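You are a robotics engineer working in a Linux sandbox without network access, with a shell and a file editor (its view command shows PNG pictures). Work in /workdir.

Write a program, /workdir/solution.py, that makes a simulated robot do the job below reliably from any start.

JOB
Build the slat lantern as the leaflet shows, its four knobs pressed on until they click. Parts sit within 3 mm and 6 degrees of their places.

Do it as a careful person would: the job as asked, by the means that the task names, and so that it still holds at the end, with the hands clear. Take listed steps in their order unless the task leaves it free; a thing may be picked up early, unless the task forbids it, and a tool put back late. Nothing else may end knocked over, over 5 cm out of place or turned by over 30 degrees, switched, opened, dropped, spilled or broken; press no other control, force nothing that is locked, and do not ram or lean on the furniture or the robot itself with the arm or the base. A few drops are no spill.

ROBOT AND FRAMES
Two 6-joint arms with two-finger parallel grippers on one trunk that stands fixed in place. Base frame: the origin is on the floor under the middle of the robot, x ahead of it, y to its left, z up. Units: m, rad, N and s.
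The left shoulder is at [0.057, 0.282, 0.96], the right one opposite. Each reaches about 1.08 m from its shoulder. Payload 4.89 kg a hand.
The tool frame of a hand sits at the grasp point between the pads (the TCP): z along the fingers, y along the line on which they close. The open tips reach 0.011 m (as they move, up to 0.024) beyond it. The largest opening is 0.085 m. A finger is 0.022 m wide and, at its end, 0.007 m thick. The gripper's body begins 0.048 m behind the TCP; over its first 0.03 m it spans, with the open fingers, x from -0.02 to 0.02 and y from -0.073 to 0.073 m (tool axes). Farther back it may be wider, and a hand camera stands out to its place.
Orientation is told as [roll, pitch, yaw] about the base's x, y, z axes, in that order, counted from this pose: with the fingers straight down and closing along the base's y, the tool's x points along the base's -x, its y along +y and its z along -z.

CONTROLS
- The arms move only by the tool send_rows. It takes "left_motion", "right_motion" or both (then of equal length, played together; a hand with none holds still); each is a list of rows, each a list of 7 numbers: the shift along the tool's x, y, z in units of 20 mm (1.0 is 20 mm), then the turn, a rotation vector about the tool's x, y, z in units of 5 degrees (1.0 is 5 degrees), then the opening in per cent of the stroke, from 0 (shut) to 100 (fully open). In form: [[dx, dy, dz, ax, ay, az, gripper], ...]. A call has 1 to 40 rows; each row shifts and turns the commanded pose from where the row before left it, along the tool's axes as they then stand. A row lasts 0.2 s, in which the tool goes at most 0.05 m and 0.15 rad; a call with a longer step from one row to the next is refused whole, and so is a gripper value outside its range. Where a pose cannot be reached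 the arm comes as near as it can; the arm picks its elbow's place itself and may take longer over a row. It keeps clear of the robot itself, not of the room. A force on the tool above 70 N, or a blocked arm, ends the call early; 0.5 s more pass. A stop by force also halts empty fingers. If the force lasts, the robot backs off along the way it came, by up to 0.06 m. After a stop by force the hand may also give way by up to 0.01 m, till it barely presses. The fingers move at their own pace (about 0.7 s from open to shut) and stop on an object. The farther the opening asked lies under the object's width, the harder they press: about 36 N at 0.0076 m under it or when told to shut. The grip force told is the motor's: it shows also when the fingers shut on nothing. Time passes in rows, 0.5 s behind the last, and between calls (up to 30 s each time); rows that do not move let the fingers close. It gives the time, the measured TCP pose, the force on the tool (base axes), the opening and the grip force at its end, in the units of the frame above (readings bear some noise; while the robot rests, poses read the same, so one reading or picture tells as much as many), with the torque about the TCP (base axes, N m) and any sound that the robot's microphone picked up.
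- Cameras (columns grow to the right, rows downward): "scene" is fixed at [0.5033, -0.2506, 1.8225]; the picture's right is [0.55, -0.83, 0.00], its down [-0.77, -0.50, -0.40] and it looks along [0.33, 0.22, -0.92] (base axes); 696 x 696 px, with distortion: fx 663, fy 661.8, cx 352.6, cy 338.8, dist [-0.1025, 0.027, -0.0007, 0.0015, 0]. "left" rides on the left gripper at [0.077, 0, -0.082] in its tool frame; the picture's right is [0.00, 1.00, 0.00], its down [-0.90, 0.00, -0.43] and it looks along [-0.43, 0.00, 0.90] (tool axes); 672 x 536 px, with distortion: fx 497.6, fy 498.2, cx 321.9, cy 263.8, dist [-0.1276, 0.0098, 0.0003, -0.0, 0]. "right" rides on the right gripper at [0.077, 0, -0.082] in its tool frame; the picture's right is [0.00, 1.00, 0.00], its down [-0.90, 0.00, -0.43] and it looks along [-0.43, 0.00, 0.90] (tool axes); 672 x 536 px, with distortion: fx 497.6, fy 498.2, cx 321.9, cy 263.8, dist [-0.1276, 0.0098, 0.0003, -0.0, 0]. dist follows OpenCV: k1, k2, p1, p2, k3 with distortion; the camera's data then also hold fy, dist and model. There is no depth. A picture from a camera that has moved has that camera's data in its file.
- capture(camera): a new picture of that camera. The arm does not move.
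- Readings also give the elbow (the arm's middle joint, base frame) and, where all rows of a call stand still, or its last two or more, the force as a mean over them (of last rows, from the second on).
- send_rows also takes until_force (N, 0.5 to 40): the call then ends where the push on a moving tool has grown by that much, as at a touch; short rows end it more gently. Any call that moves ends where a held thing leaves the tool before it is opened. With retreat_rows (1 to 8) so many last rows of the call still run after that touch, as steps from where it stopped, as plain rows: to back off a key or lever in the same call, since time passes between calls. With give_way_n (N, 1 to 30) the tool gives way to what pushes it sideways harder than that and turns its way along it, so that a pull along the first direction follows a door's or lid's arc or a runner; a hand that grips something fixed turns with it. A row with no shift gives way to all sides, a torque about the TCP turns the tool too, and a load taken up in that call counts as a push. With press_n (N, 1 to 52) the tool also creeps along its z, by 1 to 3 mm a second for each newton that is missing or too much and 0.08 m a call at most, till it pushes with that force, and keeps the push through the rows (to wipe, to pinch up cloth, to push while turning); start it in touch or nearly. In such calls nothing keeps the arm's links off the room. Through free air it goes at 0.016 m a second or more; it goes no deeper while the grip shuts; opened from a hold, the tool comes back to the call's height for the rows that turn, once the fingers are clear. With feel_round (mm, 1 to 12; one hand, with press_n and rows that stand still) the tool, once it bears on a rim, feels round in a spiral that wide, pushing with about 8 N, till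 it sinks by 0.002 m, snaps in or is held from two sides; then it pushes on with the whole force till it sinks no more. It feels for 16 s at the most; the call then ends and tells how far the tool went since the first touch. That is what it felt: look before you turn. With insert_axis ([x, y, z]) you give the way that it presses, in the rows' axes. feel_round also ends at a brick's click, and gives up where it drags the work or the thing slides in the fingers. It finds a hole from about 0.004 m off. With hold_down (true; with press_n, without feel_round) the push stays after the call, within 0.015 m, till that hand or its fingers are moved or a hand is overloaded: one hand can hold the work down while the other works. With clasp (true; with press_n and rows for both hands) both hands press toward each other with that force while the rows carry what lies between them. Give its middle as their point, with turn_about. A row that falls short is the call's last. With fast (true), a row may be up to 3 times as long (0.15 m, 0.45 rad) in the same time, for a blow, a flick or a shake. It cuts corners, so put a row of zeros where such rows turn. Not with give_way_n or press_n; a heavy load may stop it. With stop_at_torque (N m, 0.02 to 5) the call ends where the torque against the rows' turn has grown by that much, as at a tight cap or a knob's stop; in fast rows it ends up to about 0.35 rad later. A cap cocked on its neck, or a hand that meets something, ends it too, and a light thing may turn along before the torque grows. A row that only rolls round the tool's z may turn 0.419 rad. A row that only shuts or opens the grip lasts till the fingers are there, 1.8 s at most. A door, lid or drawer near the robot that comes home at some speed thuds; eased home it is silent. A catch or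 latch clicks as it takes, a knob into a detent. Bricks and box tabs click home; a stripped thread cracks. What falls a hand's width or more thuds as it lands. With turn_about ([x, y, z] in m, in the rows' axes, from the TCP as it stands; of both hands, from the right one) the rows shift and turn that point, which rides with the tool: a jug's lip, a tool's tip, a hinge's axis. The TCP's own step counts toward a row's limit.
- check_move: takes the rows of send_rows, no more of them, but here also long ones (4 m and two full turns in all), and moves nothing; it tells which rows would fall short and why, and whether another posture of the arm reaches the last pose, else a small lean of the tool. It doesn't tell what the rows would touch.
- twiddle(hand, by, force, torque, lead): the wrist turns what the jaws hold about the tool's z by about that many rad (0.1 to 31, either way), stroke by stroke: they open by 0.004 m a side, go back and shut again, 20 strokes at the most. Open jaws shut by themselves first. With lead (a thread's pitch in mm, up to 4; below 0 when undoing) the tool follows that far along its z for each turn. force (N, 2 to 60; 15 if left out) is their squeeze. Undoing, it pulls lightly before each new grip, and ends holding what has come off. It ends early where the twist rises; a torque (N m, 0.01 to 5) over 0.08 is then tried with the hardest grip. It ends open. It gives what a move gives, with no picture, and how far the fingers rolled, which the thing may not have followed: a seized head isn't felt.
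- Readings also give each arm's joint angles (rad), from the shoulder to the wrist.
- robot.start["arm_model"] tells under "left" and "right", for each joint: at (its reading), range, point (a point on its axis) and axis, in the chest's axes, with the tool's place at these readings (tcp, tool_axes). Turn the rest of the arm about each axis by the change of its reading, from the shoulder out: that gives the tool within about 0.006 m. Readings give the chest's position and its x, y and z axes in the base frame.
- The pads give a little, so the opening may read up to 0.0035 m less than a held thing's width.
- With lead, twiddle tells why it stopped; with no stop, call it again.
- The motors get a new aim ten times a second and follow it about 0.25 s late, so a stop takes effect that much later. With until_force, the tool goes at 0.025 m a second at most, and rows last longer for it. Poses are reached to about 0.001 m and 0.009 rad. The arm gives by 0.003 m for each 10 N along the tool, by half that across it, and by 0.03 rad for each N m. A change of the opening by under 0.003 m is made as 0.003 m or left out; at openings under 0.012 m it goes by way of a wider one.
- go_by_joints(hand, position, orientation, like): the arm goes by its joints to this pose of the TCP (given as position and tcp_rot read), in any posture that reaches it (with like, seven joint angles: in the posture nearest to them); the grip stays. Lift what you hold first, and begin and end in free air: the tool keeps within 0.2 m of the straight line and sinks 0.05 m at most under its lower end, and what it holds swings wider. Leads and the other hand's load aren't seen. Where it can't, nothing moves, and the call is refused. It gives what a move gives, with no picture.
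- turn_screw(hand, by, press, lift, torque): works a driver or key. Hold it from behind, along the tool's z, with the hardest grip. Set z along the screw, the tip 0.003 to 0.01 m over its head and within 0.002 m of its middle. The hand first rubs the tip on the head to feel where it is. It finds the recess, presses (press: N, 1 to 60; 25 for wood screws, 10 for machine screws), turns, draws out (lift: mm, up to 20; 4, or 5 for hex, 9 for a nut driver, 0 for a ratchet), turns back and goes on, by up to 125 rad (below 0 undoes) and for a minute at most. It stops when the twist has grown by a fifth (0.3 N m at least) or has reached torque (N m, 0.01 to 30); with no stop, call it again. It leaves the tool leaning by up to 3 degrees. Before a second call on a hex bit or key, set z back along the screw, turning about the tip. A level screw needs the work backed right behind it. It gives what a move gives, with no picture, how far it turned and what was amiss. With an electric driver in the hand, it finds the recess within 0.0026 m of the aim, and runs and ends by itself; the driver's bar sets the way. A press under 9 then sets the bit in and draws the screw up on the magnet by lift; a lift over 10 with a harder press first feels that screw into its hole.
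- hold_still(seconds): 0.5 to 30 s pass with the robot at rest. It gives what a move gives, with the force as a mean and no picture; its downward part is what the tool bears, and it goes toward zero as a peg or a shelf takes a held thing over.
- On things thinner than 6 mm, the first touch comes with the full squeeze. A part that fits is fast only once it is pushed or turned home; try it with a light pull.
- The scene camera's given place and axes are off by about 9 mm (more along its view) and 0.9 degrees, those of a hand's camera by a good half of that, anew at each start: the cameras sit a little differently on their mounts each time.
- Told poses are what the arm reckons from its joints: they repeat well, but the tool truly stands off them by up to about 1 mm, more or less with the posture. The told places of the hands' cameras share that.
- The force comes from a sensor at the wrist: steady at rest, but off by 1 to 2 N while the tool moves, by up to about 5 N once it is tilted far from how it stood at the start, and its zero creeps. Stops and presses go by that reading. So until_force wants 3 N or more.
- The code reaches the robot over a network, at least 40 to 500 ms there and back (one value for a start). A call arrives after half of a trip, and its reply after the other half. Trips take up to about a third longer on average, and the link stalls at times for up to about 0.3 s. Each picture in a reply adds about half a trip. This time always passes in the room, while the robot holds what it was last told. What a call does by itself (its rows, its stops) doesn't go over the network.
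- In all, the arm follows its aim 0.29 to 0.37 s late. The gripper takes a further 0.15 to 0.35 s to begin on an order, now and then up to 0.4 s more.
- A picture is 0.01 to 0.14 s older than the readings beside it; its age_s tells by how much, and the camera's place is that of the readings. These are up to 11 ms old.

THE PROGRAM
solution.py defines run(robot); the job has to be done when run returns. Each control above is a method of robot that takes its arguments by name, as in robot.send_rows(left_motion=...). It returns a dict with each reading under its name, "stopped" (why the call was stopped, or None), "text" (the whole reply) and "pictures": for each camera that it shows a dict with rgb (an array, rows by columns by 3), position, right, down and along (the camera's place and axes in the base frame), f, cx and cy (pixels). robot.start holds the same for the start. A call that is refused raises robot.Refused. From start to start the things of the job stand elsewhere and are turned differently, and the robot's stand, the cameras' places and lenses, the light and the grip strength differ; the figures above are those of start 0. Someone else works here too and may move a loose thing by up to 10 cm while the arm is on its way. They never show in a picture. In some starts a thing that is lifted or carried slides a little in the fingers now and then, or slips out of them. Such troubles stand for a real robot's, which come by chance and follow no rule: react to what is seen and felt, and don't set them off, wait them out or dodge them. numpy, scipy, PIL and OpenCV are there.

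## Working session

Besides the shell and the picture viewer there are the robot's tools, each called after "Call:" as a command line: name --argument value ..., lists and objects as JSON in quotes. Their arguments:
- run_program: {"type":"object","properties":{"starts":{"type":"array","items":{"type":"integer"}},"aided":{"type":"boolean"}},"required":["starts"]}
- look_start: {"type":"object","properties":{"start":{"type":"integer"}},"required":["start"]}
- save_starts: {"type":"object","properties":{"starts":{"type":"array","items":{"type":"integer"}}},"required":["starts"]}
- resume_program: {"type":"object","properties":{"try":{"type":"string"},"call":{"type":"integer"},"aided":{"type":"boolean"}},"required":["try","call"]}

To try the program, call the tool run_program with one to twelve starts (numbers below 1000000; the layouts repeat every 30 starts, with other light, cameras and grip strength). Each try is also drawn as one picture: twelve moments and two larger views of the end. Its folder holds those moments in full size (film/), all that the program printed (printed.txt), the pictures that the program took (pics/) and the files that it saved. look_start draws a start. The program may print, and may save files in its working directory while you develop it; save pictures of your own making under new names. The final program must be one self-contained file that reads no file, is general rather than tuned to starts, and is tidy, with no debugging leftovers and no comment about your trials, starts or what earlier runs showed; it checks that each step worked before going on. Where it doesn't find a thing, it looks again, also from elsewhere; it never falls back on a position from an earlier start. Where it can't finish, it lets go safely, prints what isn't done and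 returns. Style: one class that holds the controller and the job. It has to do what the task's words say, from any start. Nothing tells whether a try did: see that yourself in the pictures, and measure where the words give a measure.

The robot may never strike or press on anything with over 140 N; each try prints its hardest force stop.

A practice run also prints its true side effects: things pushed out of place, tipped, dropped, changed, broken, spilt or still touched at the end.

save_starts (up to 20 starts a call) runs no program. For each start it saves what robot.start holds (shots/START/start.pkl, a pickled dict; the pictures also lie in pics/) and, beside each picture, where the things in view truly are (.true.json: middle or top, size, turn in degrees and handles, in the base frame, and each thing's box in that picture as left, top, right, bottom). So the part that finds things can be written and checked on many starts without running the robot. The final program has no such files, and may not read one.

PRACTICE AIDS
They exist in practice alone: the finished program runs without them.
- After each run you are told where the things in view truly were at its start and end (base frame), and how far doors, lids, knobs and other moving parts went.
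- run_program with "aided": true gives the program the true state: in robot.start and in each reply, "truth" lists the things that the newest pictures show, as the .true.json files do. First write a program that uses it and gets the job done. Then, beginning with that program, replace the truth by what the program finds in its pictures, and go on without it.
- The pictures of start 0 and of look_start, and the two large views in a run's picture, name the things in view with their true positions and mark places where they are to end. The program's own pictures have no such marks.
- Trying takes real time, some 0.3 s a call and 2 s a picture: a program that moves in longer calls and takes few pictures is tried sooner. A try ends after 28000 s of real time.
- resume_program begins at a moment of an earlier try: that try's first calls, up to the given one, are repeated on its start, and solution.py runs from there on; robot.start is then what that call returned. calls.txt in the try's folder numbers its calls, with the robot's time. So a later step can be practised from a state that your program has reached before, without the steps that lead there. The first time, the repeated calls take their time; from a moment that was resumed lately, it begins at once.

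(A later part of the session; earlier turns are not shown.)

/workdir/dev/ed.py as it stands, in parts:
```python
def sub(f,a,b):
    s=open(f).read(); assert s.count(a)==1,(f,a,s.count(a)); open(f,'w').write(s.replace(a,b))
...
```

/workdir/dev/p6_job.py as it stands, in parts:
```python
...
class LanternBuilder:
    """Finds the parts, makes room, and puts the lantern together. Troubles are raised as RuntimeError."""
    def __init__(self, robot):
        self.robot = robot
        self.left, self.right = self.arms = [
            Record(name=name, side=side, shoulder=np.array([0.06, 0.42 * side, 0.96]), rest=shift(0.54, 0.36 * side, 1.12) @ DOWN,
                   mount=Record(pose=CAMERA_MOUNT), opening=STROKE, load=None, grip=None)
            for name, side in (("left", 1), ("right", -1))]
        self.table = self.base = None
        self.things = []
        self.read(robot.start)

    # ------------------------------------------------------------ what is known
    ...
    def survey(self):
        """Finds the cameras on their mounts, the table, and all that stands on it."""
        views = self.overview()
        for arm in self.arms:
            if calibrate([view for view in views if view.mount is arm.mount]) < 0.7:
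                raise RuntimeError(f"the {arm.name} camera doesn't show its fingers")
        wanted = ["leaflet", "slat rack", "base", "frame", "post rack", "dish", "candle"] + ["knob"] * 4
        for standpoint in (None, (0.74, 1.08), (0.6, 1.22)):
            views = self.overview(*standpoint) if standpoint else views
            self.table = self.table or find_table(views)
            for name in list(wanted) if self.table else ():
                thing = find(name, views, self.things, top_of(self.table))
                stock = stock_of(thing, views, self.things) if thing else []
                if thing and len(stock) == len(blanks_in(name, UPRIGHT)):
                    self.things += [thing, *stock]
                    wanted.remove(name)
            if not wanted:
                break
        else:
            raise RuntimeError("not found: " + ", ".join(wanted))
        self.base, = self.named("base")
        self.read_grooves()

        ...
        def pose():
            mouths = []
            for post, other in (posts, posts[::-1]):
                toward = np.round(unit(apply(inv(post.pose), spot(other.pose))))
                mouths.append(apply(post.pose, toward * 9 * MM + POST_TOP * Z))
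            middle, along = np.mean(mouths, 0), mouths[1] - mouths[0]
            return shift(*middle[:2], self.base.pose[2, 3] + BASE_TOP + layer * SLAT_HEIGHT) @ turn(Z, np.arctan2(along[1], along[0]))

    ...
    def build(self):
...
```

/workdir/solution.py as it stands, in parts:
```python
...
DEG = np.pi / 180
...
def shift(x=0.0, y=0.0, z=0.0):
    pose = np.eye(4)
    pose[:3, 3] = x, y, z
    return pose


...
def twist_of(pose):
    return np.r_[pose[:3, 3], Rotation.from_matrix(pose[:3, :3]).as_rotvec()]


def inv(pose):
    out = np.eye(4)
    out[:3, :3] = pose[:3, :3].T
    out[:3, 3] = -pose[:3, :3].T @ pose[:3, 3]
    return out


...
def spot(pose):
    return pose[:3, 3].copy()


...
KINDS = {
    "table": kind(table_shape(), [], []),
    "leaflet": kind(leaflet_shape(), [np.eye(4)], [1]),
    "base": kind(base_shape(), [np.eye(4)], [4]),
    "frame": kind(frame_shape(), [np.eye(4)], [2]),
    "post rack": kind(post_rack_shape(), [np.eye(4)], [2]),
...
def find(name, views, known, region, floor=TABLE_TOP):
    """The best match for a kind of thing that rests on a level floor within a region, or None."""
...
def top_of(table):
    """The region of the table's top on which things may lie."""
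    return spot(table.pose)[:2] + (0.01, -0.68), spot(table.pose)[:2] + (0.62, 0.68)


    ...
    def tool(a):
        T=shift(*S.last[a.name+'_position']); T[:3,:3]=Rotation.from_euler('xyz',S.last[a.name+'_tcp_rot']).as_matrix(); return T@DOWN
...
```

```bash
cd /workdir/dev && sed -n 331,620p p6_job.py; cat mock.py t13.py ed.py dv.py
```

```text
        """Looks at the held part and at its seat."""
        view = self.look(arm)
        self.check_load(arm, view)
        if place.on and self.refresh(place.on, [view]):
            for guide in place.guides:
                self.refine(guide, [view])

    def put(self, way):
        """Carries the held part to its seat, lowers it in and lets go."""
        arm, place, part = way.arm, way.seat, way.arm.load

        def tool_at(height, offset=(0, 0)):
            return shift(*offset, height) @ place.pose() @ way.way @ arm.grip

        self.travel(arm, tool_at(self.entry(part, place)))
        self.aim_at(arm, place)
        self.steer(arm, tool_at(self.entry(part, place)), spot(inv(arm.grip)))
        self.glide(arm, tool_at(place.depth + 4 * MM), 0.004, TOUCH)
        rings = [(radius * np.cos(a), radius * np.sin(a)) for radius in (0.8 * MM, 1.6 * MM) for a in np.arange(0, 6.2, np.pi / 4)]
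        for attempt, offset in enumerate([(0, 0)] * 2 + rings):
            if attempt < 2:
                self.aim_at(arm, place)
            self.steer(arm, tool_at(place.depth + 3 * MM, offset), spot(inv(arm.grip)))
            if self.lower(arm, place, way.grip):
                break
            self.glide(arm, raised(arm.tool, 4 * MM), 0.004)
        else:
            raise RuntimeError(f"the {part.name} won't go into {place.title}")
        arm.load, part.pose, part.on = None, place.pose() @ way.way, place.on
        self.set_opening(arm, way.grip.opening)
        self.back_off(arm)

    def lower(self, arm, place, grip):
        """Lowers the held part from just over its seat's mouth, as far as the hand has room. Tells whether it went in."""
        def height():
            return arm.load.pose[2, 3] - place.pose()[2, 3]

        end = -3 * MM
        if place.fall:
            ends = np.arange(place.fall, end, -2 * MM)
            free = clearance(arm, [raised(arm.tool, e - height()) for e in ends], hand_balls(arm, grip.opening), self.obstacles(arm.load)) > 3.5 * MM
            end = ends[max(0, free.cumprod().sum() - 1)]
        for level, step in ((place.depth - 4 * MM, 0.002), (max(end, 4 * MM), 0.005), (end, 0.002)):
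            if height() - level > MM and self.glide(arm, raised(arm.tool, level - height()), step, TOUCH):
                break
        return height() < max(end, 0) + 2.2 * MM

    def carry(self, part, seats):
        """One go at bringing a part to one of these seats. Tells whether it got there."""
        way = self.plan(part, seats)
        if way is None:
            self.bring_nearer(part)
        elif self.take(way, part):
            self.put(way)
            return self.sits(way.arm, part, way.seat)
        return False

    def sits(self, arm, part, place):
        """Looks whether a part that was just put down is in its seat."""
        if not place.on:
            return self.refresh(part, [self.look(arm)])
        top = max(apply(thing.pose, thing.shape.balls[:, :3])[:, 2].max() for thing in self.group_of(part))
        views = [self.peer(arm, np.r_[spot(place.on.pose)[:2], top - 0.02], 0.1)]
        self.refresh(part, views)
        expected = part.pose
        seen = self.refit(part, views, self.without(part), (1.5, 1.5, 2, 1, 1, 2))
        if not seen or norm(spot(part.pose) - spot(expected)) > 2.5 * MM:
            raise RuntimeError(f"the {part.name} is not seen in {place.title}")
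        for thing in self.group_of(part):
            if family(thing) == "post":
                self.refine(thing, views)
        return True

    def bring(self, part, seats):
        """Brings a part to one of the seats that seats() gives, in several goes if need be."""
        for _ in range(6):
            if self.carry(part, seats()):
                return
        raise RuntimeError(f"the {part.name} could not be placed")

    # ------------------------------------------------------------ making room

    def set_aside(self, part, keep_off=()):
        if not self.plan(part, self.spare_places(part, keep_off)):
            raise RuntimeError(f"the {part.name} is out of reach")
        self.bring(part, lambda: self.spare_places(part, keep_off))

    def bring_nearer(self, part):
        """Makes a part easier to get at: draws its rack nearer, or puts it down at a better place."""
        if not part.on:
            return self.set_aside(part)
        rack = part.on
        offset = self.rack_offset(rack)
        if norm(offset) < 0.005:
            raise RuntimeError(f"the {part.name} is out of reach")
        self.slide(rack, offset)
        self.drawn = [(rack, offset)] + self.drawn

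    def rack_offset(self, rack):
        """The slide that brings all in a rack within reach of the arm on its side."""
        arm = self.left if rack.name == "slat rack" else self.right
        tools = np.array([raised(thing.pose @ GRIPS[family(thing)][0].pose, 0.03) for thing in self.group_of(rack)[1:]])
        return self.best_offset(rack, lambda offset: posture(arm, shift(*offset) @ tools).stretch.max() - 0.01)

    def best_offset(self, root, stretch, keep_off=()):
        """The shortest free slide of a base or rack that keeps stretch(offset) easy."""
        group = self.group_of(root)
        solids = solids_of([thing for thing in self.without(*group) if thing.name not in ROUND] + list(keep_off))
        balls = carried_balls(root.pose, root.shape)
        rim = apply(inv(self.table.pose), balls[:, :3])[:, 0] - balls[:, 3]
        offsets = np.array(list(itertools.product(np.arange(-0.25, 0.001, 0.01), np.arange(-0.12, 0.121, 0.01), [0])))
        offsets = offsets[offsets[:, 0] + rim.min() > min(rim.min(), 0.005) - 1e-4]
        costs = np.array([norm(offset) + 10 * max(0, stretch(offset) - 0.775) for offset in offsets])
        least = min(gap(solids, balls[:, :3], balls[:, 3]) - MM, 8 * MM)
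        best, limit = np.zeros(3), np.inf
        for cost, offset in sorted(zip(costs, offsets), key=lambda entry: entry[0]):
            if cost >= limit:
                break
            gaps = [gap(solids, balls[:, :3] + share * offset, balls[:, 3]) for share in (1, 0.75, 0.5, 0.25)]
            cost += 2 * (ROOMY - gaps[0])
            if min(gaps) > least and cost < limit:
                best, limit = offset, cost
        return best

    def slide(self, root, offset, keep_off=()):
        """Slides the base with the fingertips in its recess, or a rack by a part that stands in it."""
        goal = spot(root.pose) + offset
        if norm(offset) < 0.012:
            return
        swept = trail(root, offset)
        for thing in self.without():
            if thing.name in ROUND and not thing.on and gap(solids_of(swept), apply(thing.pose, thing.shape.balls[:, :3]), thing.shape.balls[:, 3]) < 12 * MM:
                self.set_aside(thing, [*swept, *keep_off])
        for _ in range(4):
            offset = (goal - spot(root.pose)) * (1, 1, 0)
            if norm(offset) < 0.012:
                return
            handle, way = self.handle_for(root, offset)
            arm = way.arm
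            if not self.reach_for(arm, handle, way.grip, way.start):
                continue
            offset = (goal - spot(root.pose)) * (1, 1, 0)
            if handle is root:
                self.glide(arm, raised(arm.tool, -4 * MM), 0.001, TOUCH)
                self.glide(arm, raised(arm.tool, 0.5 * MM))
                play = unit(offset) * 16 * MM
            else:
                self.shut_on(arm, handle, way.grip)
                play = unit(offset) * MM
            before = spot(arm.tool)
            self.glide(arm, shift(*offset + play) @ arm.tool, 0.005, force=25)
            self.shift_group(self.group_of(root), shift(*(spot(arm.tool) - before - play) * (1, 1, 0)) @ root.pose)
            self.glide(arm, shift(*-play / 2) @ arm.tool, 0.005)
            self.set_opening(arm, way.grip.opening)
            self.back_off(arm)
            if not self.refresh(root, [self.peer(arm, spot(handle.pose), 0.2)]):
                self.seek(arm, root)

    def handle_for(self, root, offset):
        """What to hold for a slide, and how."""
        group = self.group_of(root)
        best, limit = None, np.inf
        for handle in group[1:] or group:
            floor = solids_of([self.table])
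            solids = solids_of(self.without(handle, root))
            poses = same_poses(handle, handle.pose)
            for grip, arm in itertools.product(GRIPS[family(handle)], self.arms):
                ends = shift(*offset * 1.1) @ poses @ grip.pose
                fits = np.isfinite(strain(arm, ends))
                fits[fits] = clearance(arm, ends[fits], hand_balls(arm, grip.opening), self.obstacles(*group)) > 8 * MM if fits.any() else []
                start = fits.any() and easiest(arm, handle, grip, poses[fits], 0, floor, solids, limit - grip.cost)
                if start:
                    limit = grip.cost + start[0]
                    best = handle, Record(arm=arm, grip=grip, start=inv(handle.pose) @ poses[fits][start[1]])
        if best is None:
            raise RuntimeError(f"the {root.name} is out of reach")
        return best

    def make_room(self):
        """Slides the base to where both arms reach over it, and fetches the knobs that the lantern would hide."""
        corners = np.array([self.base.pose @ shift(*corner * MM, 0.18) @ DOWN for corner in SOCKETS])
        sides = np.array([self.base.pose @ turn(Z, k * 90 * DEG) @ shift(55 * MM, 0, 0.22) @ DOWN for k in range(4)])
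        rack, = self.named("slat rack")
        lane = trail(rack, self.rack_offset(rack))
        offset = self.best_offset(self.base, lambda offset: max(posture(self.right, shift(*offset) @ corners).stretch.max(),
                                                                posture(self.left, shift(*offset) @ sides).stretch.max()), lane)
        lantern = Record(name="lantern", shape=shape([box((-75, 75), (-75, 75), (0, 210))], ball=0.04), pose=shift(*offset) @ self.base.pose, on=None)
        self.slide(self.base, offset, [lantern, *lane])
        lantern.pose = self.base.pose
        for knob in self.named("knob"):
            present, self.things = self.things, [lantern, *[thing for thing in self.things if not thing.on]]
            later = self.plan(knob, self.spare_places(knob))
            self.things = present
            if not (later and later.cost < 2.5) and self.plan(knob, self.spare_places(knob)):
                self.set_aside(knob, [lantern, *lane])

    # ------------------------------------------------------------ the steps of the leaflet

    def post_seats(self, quarter=0):
        """The sockets: back left, back right, front left, front right. The door is on the base's -x side."""
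        def socket(title, x, y, yaw):
            place = turn(Z, quarter * 90 * DEG) @ shift(x * MM, y * MM, BASE_TOP) @ turn(Z, yaw * DEG)
            return seat(f"the {title} socket", lambda: self.base.pose @ place, TENON, self.base)

        return [socket("back left", 55, 55, 180), socket("back right", 55, -55, 90),
                socket("front left", -55, 55, 0), socket("front right", -55, -55, 0)]

    def choose_door(self):
        """Chooses the door's side and each post's socket so that all are easy to reach; gives the posts by socket."""
        pairs = [sorted(self.named(name), key=lambda post: post.pose[0, 3]) for name in ("corner post", "door post")]
        choices = []
        for quarter in range(4):
            seats = self.post_seats(quarter)
            total, order = 0.2 * -np.cos(heading(self.base.pose) + quarter * 90 * DEG), []
            for pair, sockets in zip(pairs, (seats[:2], seats[2:])):
                costs = np.array([[getattr(self.plan(post, [socket]), "cost", 10) for post in pair] for socket in sockets])
                crossed = np.trace(costs[::-1]) < np.trace(costs)
                total += min(np.trace(costs), np.trace(costs[::-1]))
                order += pair[::-1] if crossed else pair
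            choices.append((total, quarter, order))
        _, quarter, posts = min(choices)
        self.base.pose = self.base.pose @ turn(Z, quarter * 90 * DEG)
        return posts

    def slat_seat(self, title, posts, layer):
        def pose():
            mouths = []
            for post, other in (posts, posts[::-1]):
                toward = np.round(unit(apply(inv(post.pose), spot(other.pose))))
                mouths.append(apply(post.pose, toward * 9 * MM + POST_TOP * Z))
            middle, along = np.mean(mouths, 0), mouths[1] - mouths[0]
            return shift(*middle[:2], self.base.pose[2, 3] + BASE_TOP + layer * SLAT_HEIGHT) @ turn(Z, np.arctan2(along[1], along[0]))

        return seat(f"the {title} grooves", pose, POST_TOP - layer * SLAT_HEIGHT, self.base, posts, fall=0.024 if layer == 0 else 0)

    def install(self, part, place):
        if part.on and len(self.group_of(part)) == 2:
            self.put_back(part.on)
        self.bring(part, lambda: [place])
        print(f"{part.name}: in {place.title}")

    def put_back(self, rack):
        """Slides a rack back by as much as it was drawn, while one part is left in it to hold."""
        offset = sum((offset for drawn, offset in self.drawn if drawn is rack), np.zeros(3))
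        self.drawn = [entry for entry in self.drawn if entry[0] is not rack]
        self.slide(rack, -offset)

    def press(self, knob):
        """Presses a knob with the shut fingers till it clicks."""
        grip = pinch(0, 0, 24, 0)
        poses = same_poses(knob, knob.pose)
        ways = [(easiest(arm, knob, grip, poses, HOVER, *self.surroundings(knob, None)), arm) for arm in self.arms]
        (_, index), arm = min((way for way in ways if way[0]), key=lambda way: way[0][0])
        start = inv(knob.pose) @ poses[index]
        arm.opening = 0
        self.travel(arm, raised(knob.pose @ start @ grip.pose, 0.03))
        views = [self.look(arm)]
        self.refresh(knob, views)
        self.refit(knob, views, self.without(knob), (1, 1, 4, 0.5, 0.5, 0))
        self.steer(arm, raised(knob.pose @ start @ grip.pose, 0.014), np.zeros(3))
        self.glide(arm, raised(arm.tool, -0.02), 0.002, TOUCH)
        for force in (15, 30, 50):
            self.send(arm, [arm.tool] * 6, press_n=force)
        self.back_off(arm)

    def build(self):
        self.drawn = []
        self.survey()
        self.make_room()
        base, dish, candle, frame = (self.named(name)[0] for name in ("base", "dish", "candle", "frame"))
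        self.install(dish, seat("the recess", lambda: raised(base.pose, BASE_TOP - RECESS_DEPTH), RECESS_DEPTH, base))
        self.install(candle, seat("the dish", lambda: moved_to(base.pose, spot(dish.pose) + DISH_FLOOR * Z), 16 * MM, base, [dish]))
        posts = self.choose_door()
        for post, socket in sorted(zip(posts, self.post_seats()), key=lambda pair: (pair[0].name, pair[0].pose[0, 3])):
            self.install(post, socket)
        for layer, paint in enumerate(LAYERS):
            slats = sorted(self.named(f"{paint} slat"), key=lambda slat: -slat.pose[0, 3])
            for slat, title, (a, b) in zip(slats, ("left", "back", "right"), ((2, 0), (0, 1), (3, 1))):
                self.install(slat, self.slat_seat(title, (posts[a], posts[b]), layer))
        self.install(frame, seat("its place over the pins", lambda: base.pose @ shift(z=BASE_TOP + POST_TOP) @ turn(Z, 90 * DEG), PIN, base))
        for knob, hole in zip(self.named("knob"), SOCKETS):
            self.install(knob, seat("its place on a pin", lambda: frame.pose @ shift(*hole * MM, FRAME_TOP), PIN - FRAME_TOP, base, [frame]))
            self.press(knob)
        for arm in self.arms:
            self.travel(arm, arm.rest)


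def run(robot):
    LanternBuilder(robot).build()
from dv import *
import traceback,io,contextlib
LY=pickle.load(open('layouts.pkl','rb'))
class Mock(LanternBuilder):
    def __init__(s,st):
        s.st=st; s.rows=0; s.log=[]; s.minc=1
        r={}
        for h,y in(('left',.36),('right',-.36)): r.update({h+'_position':[.54,y,1.12],h+'_tcp_rot':[0,0,0],h+'_grip_width':.085})
        LanternBuilder.__init__(s,Record(start=r))
        for a,m in zip(s.arms,LY[st][1]): a.mount.pose=m
    def survey(s):
        K=[new_thing(*k) for k in LY[s.st][0]]; s.table=K[0]; s.things=K[1:]; s.base,=s.named('base')
        for f in('post','slat'):
            for t in K:
                if family(t)==f: t.on=s.named(f+' rack')[0]
        P=sorted([t for t in K if family(t)=='post'],key=lambda t:t.pose[0,3])
        for p,a in zip(P,(0,90,-90,-90)): p.pose=moved_to(p.on.pose@turn(Z,a*DEG),spot(p.pose))
    def send(s,arm,tools,**o):
        T=np.array(tools); s.rows+=len(T)+4
        P=[arm.tool,*T]
        for a,b in zip(P,P[1:]): assert norm(spot(a)-spot(b))<0.0499 and angle_between(a,b)<0.1499,(norm(spot(a)-spot(b)),angle_between(a,b))
        st=posture(arm,T); assert st.stretch.max()<0.8085 and abs(st.roll).max()<2.95,(st.stretch.max(),st.roll)
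        arm.tool=screw(twist_of(T[-1]))
        arm.width=arm.opening if not arm.load else GRIPS[family(arm.load)][0].width
        if arm.load: arm.load.pose=arm.tool@inv(arm.grip)
        return False
    def shut_on(s,arm,part,grip): arm.opening=0; arm.width=grip.width
    def look(s,arm): s.rows+=1
    def refit(s,*a): return True
    def check_load(s,*a): pass
    def take(s,way,part):
        s.log.append('%s%s%d%s'%(part.name[0]+family(part)[0],way.arm.name[0].upper(),way.grip.cost*40,'(%.1f)'%way.cost if way.cost>2.2 else '')+('*' if way.seat.on is None else '')); return LanternBuilder.take(s,way,part)
    def slide(s,root,offset,*a):
        if norm(offset)>0.012: s.log.append('[%s %d %d]'%(root.name[:4],*offset[:2]*1e3))
        return LanternBuilder.slide(s,root,offset,*a)
def one(st):
    m=Mock(st); t0=time.time(); err=''
    try:
        with contextlib.redirect_stdout(io.StringIO()): m.build()
    except Exception as e:
        err='FAIL '+repr(e)+str([f.name for f in traceback.extract_tb(e.__traceback__)][2:])
    short=[l for l in m.log if not(l[-2:] in('L0','R0'))]
    return '%d: %ds cpu %ds %s %s'%(st,m.rows*.2,time.time()-t0,' '.join(short),err),topmap([m.table]+m.things,str(st),300)
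if __name__=='__main__':
    from multiprocessing import Pool
    ims=[]
    with Pool(2) as p:
        for s,im in p.imap(one,[int(a) for a in sys.argv[1:]] or range(30)): print(s,flush=True); ims.append(im)
    mosaic(ims,5,'../tmp/a.png')
from t11 import *
from multiprocessing import Pool
def one(st):
    V=survey(glob.glob(f'../runs/00[789]_start{st}/log.pkl')[0]); K,log=scan(V)
    return st,[(k.name,k.pose) for k in K],[V[0].mount.pose,V[-1].mount.pose],'%d %s | %s | %s'%(st,np.round(spot(K[0].pose)[:2],3),[l for l in log[:-1] if 'NONE' in l or float(l.split()[-2].split('/')[0])<0.65]+[l for l in log[-1:] if 'NONE' not in l],cmp(K,st))
if __name__=='__main__':
    out={}
    with Pool(2) as p:
        for st,K,M,s in p.imap(one,range(30)): print(s,flush=True); out[st]=(K,M)
    pickle.dump(out,open('layouts.pkl','wb'))
def sub(f,a,b):
    s=open(f).read(); assert s.count(a)==1,(f,a,s.count(a)); open(f,'w').write(s.replace(a,b))
def between(f,a,b,new):
    s=open(f).read(); assert s.count(a)==1,(f,a,s.count(a)); i=s.index(a); j=s.index(b,i+1); open(f,'w').write(s[:i]+new+s[j:])
J='/workdir/dev/p6_job.py'
import sys,os,glob,pickle,json,time
for f in sorted(glob.glob('/workdir/dev/p[0-9]_*.py')): exec(compile(open(f).read(),f,'exec'))
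from util import mosaic,loadpic,onz
np.set_printoptions(precision=2,suppress=True,linewidth=200)
def draw(view,things,s=2,gam=1,others=None):
    im=cv2.resize((255*(view.rgb[:,:,::-1]/255.)**gam).astype(np.uint8),None,fx=s,fy=s,interpolation=cv2.INTER_CUBIC)
    for t in things:
        e=seen_edges(view,t,things if others is None else others)
        if not len(e.points): continue
        match_edges(e,1.5)
        for q,m,tr in zip(e.pixels,e.offset,e.trust):
            cv2.circle(im,tuple(int(v) for v in np.round(((q+.5)*s-.5)*8)),8,(0,255,0) if abs(m)<1 and tr>0.1 else (0,0,255),-1,cv2.LINE_AA,3)
    return im
def ps(T): return '%s yaw %.1f lean %.1f'%(np.round(spot(T)*1e3,1),heading(T)/DEG,lean(T)/DEG)
def toolpose(r,h):
    T=shift(*r[h+'_position']); T[:3,:3]=Rotation.from_euler('xyz',r[h+'_tcp_rot']).as_matrix()@np.diag([-1.,1,-1]); return T
def truth(st):
    out={}
    for f in glob.glob(f'/workdir/shots/{st%30}/pics/*.true.json'):
        for t in json.load(open(f))['things']:
            n={'lantern base':'base','candle dish':'dish','pillar candle':'candle'}.get(t['name'],t['name'])
            z=.766 if 'post' in n else .746 if 'slat' in n else .74
            out[n,tuple(t['centre'])]=new_thing(n,shift(*t['centre'][:2],z)@turn(Z,t['yaw']*DEG))
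    return list(out.values())
def survey(path):
    log=pickle.load(open(path,'rb')); V=[]
    for h in('left','right'):
        m=Record(); vs=[make_view(p,toolpose(r,h),r[h+'_grip_width'],m) for hh,tag,r,p in log if hh==h and tag=='survey']
        m.support=calibrate(vs); V+=vs
    return V
COL={'walnut':(40,60,110),'beech':(120,180,220),'white':(255,255,255),'brass':(0,170,220),'wax':(200,240,250),'red':(40,40,220),'yellow':(0,220,240),'teal':(170,150,0),'paper':(230,230,230),None:(90,90,90)}
def topmap(things,title='',S=330):
    im=np.full((int(.68*S),int(1.3*S),3),150,np.uint8)
    px=lambda p:np.c_[(0.65-p[:,1])*S,(1.24-p[:,0])*S].round().astype(np.int32)
    for t in things:
        if t.name=='table': cv2.polylines(im,[px(apply(t.pose,np.array([[0,-.7,0],[0,.7,0]])))],0,(0,0,0)); continue
        for P,h,r,c in zip(t.shape.solids.pose,t.shape.solids.half,t.shape.solids.round,t.shape.paints):
            C=np.array(list(itertools.product((-1,1),repeat=3)))*h if not r else np.array([(np.cos(a),np.sin(a),z) for a in np.arange(12)*np.pi/6 for z in(-1,1)])*h
            cv2.fillConvexPoly(im,cv2.convexHull(px(apply(t.pose@P,C))),COL[c])
    for s in(1,-1):
        for r,c in((.88,(255,0,0)),(.915,(0,130,0))): cv2.circle(im,tuple(px(np.array([[.06,.42*s,0]]))[0].tolist()),int(r*S),c,1)
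    cv2.putText(im,title,(4,16),0,.55,(0,0,0),2); cv2.rectangle(im,(0,0),im.shape[1::-1],(0,0,0))
    return im
```

```bash
cd /workdir/dev && cat t11.py; ls ../runs/009_start20 ../runs/009_start20/pics 2>/dev/null | head -40; head -5 ../runs/004_start0/calls.txt; cat util.py
```

```text
from dv import *
def scan(V):
    K=[find_table(V)]; log=[]
    for name in ['leaflet','slat rack','base','frame','post rack','dish','candle']+['knob']*5:
        t0=time.time(); t=find(name,V,K[1:],top_of(K[0]))
        if t is None: log.append(name+' NONE'); continue
        K.append(t)
        log.append('%s %.2f/%.2f %.1fs'%(name,fit([job_for(t,V,[0]*6)],K[1:],spans=(1.5,))[0].support,likeness(t,V,K[1:])[0],time.time()-t0))
        if name in STOCK:
            S=stock_of(t,V,K[1:]); K+=S
            for p in S:
                if 'post' in p.name: settle_turned(p,V,K[1:],(2,2,.5,.5,.5,3))
    return K,log
def cmp(K,st):
    out=[]
    for t in truth(st):
        c=[k for k in K if k.name==t.name]
        if not c: out.append(t.name+' MISSING'); continue
        k=min(c,key=lambda k:norm(spot(k.pose)-spot(t.pose))); d=norm(spot(k.pose)-spot(t.pose))*1e3
        per={'base':90,'dish':1e-9,'candle':1e-9}.get(t.name,180 if 'slat' in t.name else 360)
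        a=((heading(k.pose)-heading(t.pose))/DEG+per/2)%per-per/2
        if d>2.5 or abs(a)>2: out.append('%s off %.1f mm %.1f deg'%(t.name,d,a))
    return out
if __name__=='__main__':
  ims=[]
  for st in(0,10,24,1,9,14):
    V=survey(f'../runs/006_start{st}/log.pkl'); K,log=scan(V); print(st,ps(K[0].pose),'; '.join(log),cmp(K,st))
    ims+=[draw(V[3],K,1,others=K[1:])]
  mosaic(ims,3,'../tmp/a.png',.75)
1 4.3 s send_rows
2 4.8 s capture
3 8.7 s send_rows
4 9.0 s capture
5 13.1 s send_rows
import numpy as np, cv2, json, pickle, glob, os
def loadpic(path):
    path=path.replace('.png','').replace('.json','')
    d=json.load(open(path+'.json'))
    d={k:(np.array(v,float) if isinstance(v,list) else v) for k,v in d.items()}
    d['rgb']=cv2.imread(path+'.png')[:,:,::-1].copy()
    return d
def Kd(p): return np.array([[p['f'],0,p['cx']],[0,p['fy'],p['cy']],[0,0,1.]]),np.array(p['dist'],float)
def Rc(p): return np.column_stack([p['right'],p['down'],p['along']])
def ray(p,uv):
    K,d=Kd(p); uv=np.array(uv,float).reshape(-1,1,2)
    n=cv2.undistortPointsIter(uv,K,d,None,None,(3,30,1e-9)).reshape(-1,2)
    return np.c_[n,np.ones(len(n))]@Rc(p).T
def onz(p,uv,z):
    r=ray(p,uv); o=np.array(p['position'])
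    return o+r*((z-o[2])/r[:,2])[:,None]
def proj(p,X):
    K,d=Kd(p); c=(np.array(X,float).reshape(-1,3)-p['position'])@Rc(p)
    return cv2.projectPoints(c,np.zeros(3),np.zeros(3),K,d)[0].reshape(-1,2)
def mosaic(ims,n,out,scale=1):
    ims=[cv2.imread(i) if isinstance(i,str) else i for i in ims]
    h=max(i.shape[0] for i in ims); w=max(i.shape[1] for i in ims)
    rows=(len(ims)+n-1)//n
    M=np.zeros((rows*h,n*w,3),np.uint8)
    for k,i in enumerate(ims): M[k//n*h:k//n*h+i.shape[0],k%n*w:k%n*w+i.shape[1]]=i
    if scale!=1: M=cv2.resize(M,None,fx=scale,fy=scale,interpolation=cv2.INTER_AREA if scale<1 else cv2.INTER_CUBIC)
    cv2.imwrite(out,M)
def crop(name,box,s,gam=1,run='004_start0'):
    im=cv2.imread(f'/workdir/runs/{run}/pics/{name}.png')[box[1]:box[3],box[0]:box[2]]
    return cv2.resize((255*(im/255.)**gam).astype(np.uint8),None,fx=s,fy=s,interpolation=cv2.INTER_CUBIC)
```

```bash
cd /workdir/dev && cat > hook.py <<'EOF'


# ================================================================ DEV HOOK
import pickle, time, traceback, sys
class _Spy:
    def __init__(s, robot):
        s.r = robot; s.start = robot.start; s.Refused = robot.Refused; s.n = 0; s.t = 0; s.f = open("trace.txt", "w"); s.npic = 0; s.b = None; s.states = []
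    def note(s, *a):
        print(*a, file=s.f, flush=True)
    def __getattr__(s, name):
        fn = getattr(s.r, name)
        def call(**kw):
            s.n += 1
            stack = "/".join(f.name for f in traceback.extract_stack()[:-1] if f.name not in ("run", "build", "send", "<module>") and "solution" in f.filename)
            try:
                rep = fn(**kw)
            except Exception as e:
                s.note(s.n, name, stack, "EXC", repr(e)[:300]); raise
            if name == "capture":
                s.npic += 1
                b = s.b; arm = b.left if kw["camera"] == "left" else b.right if kw["camera"] == "right" else b.left
                p = rep["pictures"][kw["camera"]]
                s.states.append(dict(n=s.n, stack=stack, cam=kw["camera"], tool=arm.tool.copy(), width=arm.width, mount=arm.mount.pose.copy(),
                                     pic={k: v for k, v in p.items() if k != "rgb"}, png=cv2.imencode(".png", p["rgb"])[1].tobytes(), before=s.snap()))
                s.note(s.n, "LOOK#%d" % (len(s.states) - 1), kw["camera"], stack)
            else:
                h = "left" if "left_motion" in kw or kw.get("hand") == "left" else "right"
                rows = kw.get(h + "_motion", [])
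                s.t = rep["t"]
                extra = {k: v for k, v in kw.items() if "motion" not in k}
                s.note(s.n, "t%.0f" % rep["t"], h[0].upper(), stack, "rows", len(rows), extra or "", "p", np.round(np.array(rep[h + "_position"]) * 1e3, 1).tolist(),
                       "F", np.round(rep[h + "_contact_force"], 1).tolist(), "w %.1f" % (rep[h + "_grip_width"] * 1e3), rep["stopped"] or "",
                       {k: v for k, v in rep.items() if not k.startswith(("left_", "right_", "chest")) and k not in ("t", "text", "pictures", "stopped", "truth")} or "")
                if "press_n" in kw or rep["stopped"] and "until_force" not in kw: s.note("    TEXT", repr(rep["text"][:400]), repr(rep["text"][-300:]))
            return rep
        return call
    def snap(s):
        b = s.b
        return [(t.name, t.pose.copy(), next((i for i, o in enumerate(b.things) if o is t.on), None)) for t in b.things] + ([("table", b.table.pose, None)] if b.table else [])
def run(robot):
    global fit, print
    spy = _Spy(robot)
    b = spy.b = LanternBuilder(spy)
    fit0 = fit
    import builtins
    def print(*a, **k):
        if k: return builtins.print(*a, **k)
        builtins.print("t%.0f" % spy.t, *a); spy.note("PRINT", *a)
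    def wrap(name, show):
        f = getattr(b, name)
        def g(*a, **k):
            th = next((x for x in a if hasattr(x, "shape") and hasattr(x, "name")), None) or getattr(a[0], "load", None)
            p0 = th.pose.copy(); _LAST.clear()
            try:
                return f(*a, **k)
            finally:
                d = twist_of(inv(shift(*spot(p0))) @ th.pose @ inv(p0) @ shift(*spot(p0)))
                spy.note("    ", name, th.name, "d", np.round(d[:3] * 1e3, 2).tolist(), np.round(d[3:] / DEG, 2).tolist(), "sup", " ".join(_LAST))
                if spy.states: spy.states[-1]["after"] = spy.snap()
        setattr(b, name, g)
    _LAST = []
    def fit(*a, **k):
        out = fit0(*a, **k); _LAST.append("%.2f/%d" % (out[0].support, out[0].seen)); return out
    wrap("refit", 1); wrap("check_load", 1)
    try:
        b.main() if hasattr(b, "main") else b.build()
    except Exception:
        spy.note(traceback.format_exc()); print(traceback.format_exc()[-500:])
    finally:
        if spy.states: spy.states[-1]["after"] = spy.snap()
        pickle.dump(spy.states, open("states.pkl", "wb"))
        builtins.print("end t%.0f calls %d pics %d cpu %.0f" % (spy.t, spy.n, spy.npic, time.process_time()))
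EOF
cat > mk.sh <<'EOF'
#!/bin/bash
cd /workdir/dev
if [ "$1" = final ]; then cat p[1-9]_*.py > ../solution.py; else cat p[1-9]_*.py hook.py > ../solution.py; fi
python -m py_compile ../solution.py && wc -l ../solution.py
EOF
chmod +x mk.sh
python - <<'EOF'
from ed import *
sub(J,'thing = find(name, views, self.things, top_of(self.table))','thing = find(name, views, self.things, top_of(self.table), rests=KINDS[name].rests[:1])')
sub(J,"        self.things = []\n","        self.things = []\n        self.drawn = []\n")
sub(J,"        self.drawn = []\n        self.survey()","        self.survey()")
sub('t11.py',"top_of(K[0]))","top_of(K[0]),rests=KINDS[name].rests[:1])")
EOF
./mk.sh; export OMP_NUM_THREADS=1 OPENBLAS_NUM_THREADS=1; (python t13.py > t13.out 2>&1 &)
```

```text
1698 ../solution.py
```

Call:
run_program --starts '[0,1,3]'

```text
start 0: the program ran to its end; ended at 174 s after 85 calls; force stops 0; side effects: none; picture: runs/010_start0/film.png
truly, at the start (base frame, m): lantern base middle [0.777, -0.062, 0.754], turned -17.0 degrees; candle dish middle [0.785, -0.349, 0.75], turned 149.0 degrees; pillar candle middle [0.839, -0.426, 0.775], turned -113.0 degrees; corner post middle [0.844, -0.207, 0.83], turned -88.0 degrees; corner post middle [0.72, -0.21, 0.83], turned 2.0 degrees; door post middle [0.906, -0.205, 0.83], turned -88.0 degrees; door post middle [0.782, -0.209, 0.83], turned 92.0 degrees; red slat middle [0.799, 0.114, 0.765], turned -87.0 degrees; red slat middle [0.675, 0.108, 0.765], turned -87.0 degrees; red slat middle [0.891, 0.12, 0.765], turned -87.0 degrees; yellow slat middle [0.737, 0.111, 0.765], turned -87.0 degrees; yellow slat middle [0.922, 0.121, 0.765], turned -87.0 degrees; yellow slat middle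 [0.829, 0.116, 0.765], turned -87.0 degrees; teal slat middle [0.706, 0.109, 0.765], turned -87.0 degrees; teal slat middle [0.86, 0.118, 0.765], turned -87.0 degrees; teal slat middle [0.768, 0.113, 0.765], turned -87.0 degrees
truly, at the end (base frame, m): lantern base middle [0.707, -0.051, 0.754], turned -17.0 degrees; candle dish middle [0.707, -0.051, 0.773], turned 161.0 degrees; pillar candle middle [0.707, -0.051, 0.803], turned -85.0 degrees; corner post middle [0.844, -0.207, 0.83], turned -88.0 degrees; corner post middle [0.72, -0.21, 0.83], turned 2.0 degrees; door post middle [0.906, -0.205, 0.83], turned -88.0 degrees; door post middle [0.782, -0.209, 0.83], turned 92.0 degrees; red slat middle [0.799, 0.114, 0.765], turned -87.0 degrees; red slat middle [0.675, 0.108, 0.765], turned -87.0 degrees; red slat middle [0.891, 0.12, 0.765], turned -87.0 degrees; yellow slat middle [0.737, 0.111, 0.765], turned -87.0 degrees; yellow slat middle [0.922, 0.121, 0.765], turned -87.0 degrees; yellow slat middle [0.829, 0.116, 0.765], turned -87.0 degrees; teal slat middle [0.706, 0.109, 0.765], turned -87.0 degrees; teal slat middle [0.86, 0.118, 0.765], turned -87.0 degrees; teal slat middle [0.768, 0.113, 0.765], turned -87.0 degrees
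t121 dish: in the recess
t173 e 1577, in install
    self.bring(part, lambda: [place])
    ~~~~~~~~~~^^^^^^^^^^^^^^^^^^^^^^^
  File "solution.py", line 1415, in bring
    if self.carry(part, seats()):
       ~~~~~~~~~~^^^^^^^^^^^^^^^
  File "solution.py", line 1393, in carry
    return self.sits(way.arm, part, way.seat)
           ~~~~~~~~~^^^^^^^^^^^^^^^^^^^^^^^^^
  File "solution.py", line 1406, in sits
    raise RuntimeError(f"the {part.name} is not seen in {place.title}")
RuntimeError: the candle is not seen in the dish

end t173 calls 85 pics 24 cpu 19

start 1: the program ran to its end; ended at 497 s after 279 calls; force stops 0; side effects: lantern slat red is still touched; picture: runs/010_start1/film.png
truly, at the start (base frame, m): lantern base middle [0.755, 0.034, 0.754], turned -106.0 degrees; candle dish middle [0.694, -0.392, 0.75], turned 61.0 degrees; pillar candle middle [0.827, -0.218, 0.775], turned -71.0 degrees; corner post middle [0.856, -0.105, 0.83], turned -90.0 degrees; corner post middle [0.732, -0.105, 0.83], turned 0.0 degrees; door post middle [0.918, -0.105, 0.83], turned -90.0 degrees; door post middle [0.794, -0.105, 0.83], turned 90.0 degrees; red slat middle [0.86, 0.232, 0.765], turned -87.0 degrees; red slat middle [0.736, 0.227, 0.765], turned -87.0 degrees; red slat middle [0.952, 0.236, 0.765], turned -87.0 degrees; yellow slat middle [0.798, 0.229, 0.765], turned -87.0 degrees; yellow slat middle [0.983, 0.238, 0.765], turned -87.0 degrees; yellow slat middle [0.891, 0.234, 0.765], turned -87.0 degrees; teal slat middle [0.767, 0.228, 0.765], turned -87.0 degrees; teal slat middle [0.922, 0.235, 0.765], turned -87.0 degrees; teal slat middle [0.829, 0.231, 0.765], turned -87.0 degrees
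truly, at the end (base frame, m): lantern base middle [0.714, 0.022, 0.754], turned -106.0 degrees; candle dish middle [0.714, 0.022, 0.773], turned 106.0 degrees; pillar candle middle [0.714, 0.022, 0.803], turned -43.0 degrees; corner post middle [0.645, -0.02, 0.833], turned -16.0 degrees; corner post middle [0.752, -0.046, 0.832], turned 74.0 degrees; door post middle [0.782, 0.06, 0.832], turned -106.0 degrees; door post middle [0.677, 0.09, 0.832], turned -105.0 degrees; red slat middle [0.698, -0.031, 0.788], turned -15.0 degrees; red slat middle [0.661, 0.033, 0.821], turned -106.0 degrees; red slat middle [0.767, 0.007, 0.787], turned -106.0 degrees; yellow slat middle [0.798, 0.229, 0.765], turned -87.0 degrees; yellow slat middle [0.984, 0.238, 0.765], turned -87.0 degrees; yellow slat middle [0.891, 0.234, 0.765], turned -87.0 degrees; teal slat middle [0.767, 0.228, 0.765], turned -87.0 degrees; teal slat middle [0.922, 0.235, 0.765], turned -87.0 degrees; teal slat middle [0.829, 0.231, 0.765], turned -87.0 degrees
t117 dish: in the recess
t164 candle: in the dish
t211 corner post: in the back left socket
t257 corner post: in the back right socket
t308 door post: in the front right socket
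t351 door post: in the front left socket
t406 red slat: in the left grooves
t454 red slat: in the back grooves
t497 line 1392, in carry
    self.put(way)
    ~~~~~~~~^^^^^
  File "solution.py", line 1360, in put
    self.aim_at(arm, place)
    ~~~~~~~~~~~^^^^^^^^^^^^
  File "solution.py", line 1341, in aim_at
    self.check_load(arm, view)
    ~~~~~~~~~~~~~~~^^^^^^^^^^^
  File "solution.py", line 1681, in g
    return f(*a, **k)
  File "solution.py", line 1178, in check_load
    raise RuntimeError(f"the {part.name} can't be made out in the fingers")
RuntimeError: the red slat can't be made out in the fingers

end t497 calls 279 pics 73 cpu 36

start 3: the program ran to its end; ended at 469 s after 278 calls; force stops 0; side effects: lantern slat red is still touched; picture: runs/010_start3/film.png
truly, at the start (base frame, m): lantern base middle [0.928, 0.008, 0.754], turned 93.0 degrees; candle dish middle [0.995, -0.339, 0.75], turned -23.0 degrees; pillar candle middle [0.777, -0.399, 0.775], turned 38.0 degrees; corner post middle [0.85, -0.157, 0.83], turned -84.0 degrees; corner post middle [0.727, -0.17, 0.83], turned 6.0 degrees; door post middle [0.911, -0.15, 0.83], turned -84.0 degrees; door post middle [0.788, -0.163, 0.83], turned 96.0 degrees; red slat middle [0.808, 0.188, 0.765], turned -86.0 degrees; red slat middle [0.684, 0.178, 0.765], turned -86.0 degrees; red slat middle [0.9, 0.195, 0.765], turned -86.0 degrees; yellow slat middle [0.746, 0.183, 0.765], turned -86.0 degrees; yellow slat middle [0.931, 0.197, 0.765], turned -86.0 degrees; yellow slat middle [0.839, 0.19, 0.765], turned -86.0 degrees; teal slat middle [0.715, 0.18, 0.765], turned -86.0 degrees; teal slat middle [0.869, 0.192, 0.765], turned -86.0 degrees; teal slat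 middle [0.777, 0.185, 0.765], turned -86.0 degrees
truly, at the end (base frame, m): lantern base middle [0.73, -0.006, 0.754], turned 90.0 degrees; candle dish middle [0.73, -0.005, 0.773], turned -11.0 degrees; pillar candle middle [0.73, -0.005, 0.803], turned 70.0 degrees; corner post middle [0.676, -0.061, 0.832], turned 0.0 degrees; corner post middle [0.786, -0.066, 0.833], turned 90.0 degrees; door post middle [0.785, 0.049, 0.832], turned -90.0 degrees; door post middle [0.675, 0.049, 0.832], turned -89.0 degrees; red slat middle [0.808, 0.188, 0.765], turned -86.0 degrees; red slat middle [0.786, -0.009, 0.815], turned -89.0 degrees; yellow slat middle [0.746, 0.183, 0.765], turned -86.0 degrees; yellow slat middle [0.932, 0.197, 0.765], turned -86.0 degrees; yellow slat middle [0.839, 0.19, 0.765], turned -86.0 degrees; teal slat middle [0.715, 0.18, 0.765], turned -86.0 degrees; teal slat middle [0.87, 0.192, 0.765], turned -86.0 degrees; teal slat middle [0.777, 0.185, 0.765], turned -86.0 degrees; lantern top middle [0.822, 0.44, 0.769], turned -74.0 degrees
t162 dish: in the recess
t207 candle: in the dish
t280 corner post: in the back left socket
t325 corner post: in the back right socket
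t383 door post: in the front right socket
t424 door post: in the front left socket
t468 line 1392, in carry
    self.put(way)
    ~~~~~~~~^^^^^
  File "solution.py", line 1360, in put
    self.aim_at(arm, place)
    ~~~~~~~~~~~^^^^^^^^^^^^
  File "solution.py", line 1341, in aim_at
    self.check_load(arm, view)
    ~~~~~~~~~~~~~~~^^^^^^^^^^^
  File "solution.py", line 1681, in g
    return f(*a, **k)
  File "solution.py", line 1178, in check_load
    raise RuntimeError(f"the {part.name} can't be made out in the fingers")
RuntimeError: the red slat can't be made out in the fingers

end t468 calls 278 pics 68 cpu 39
```

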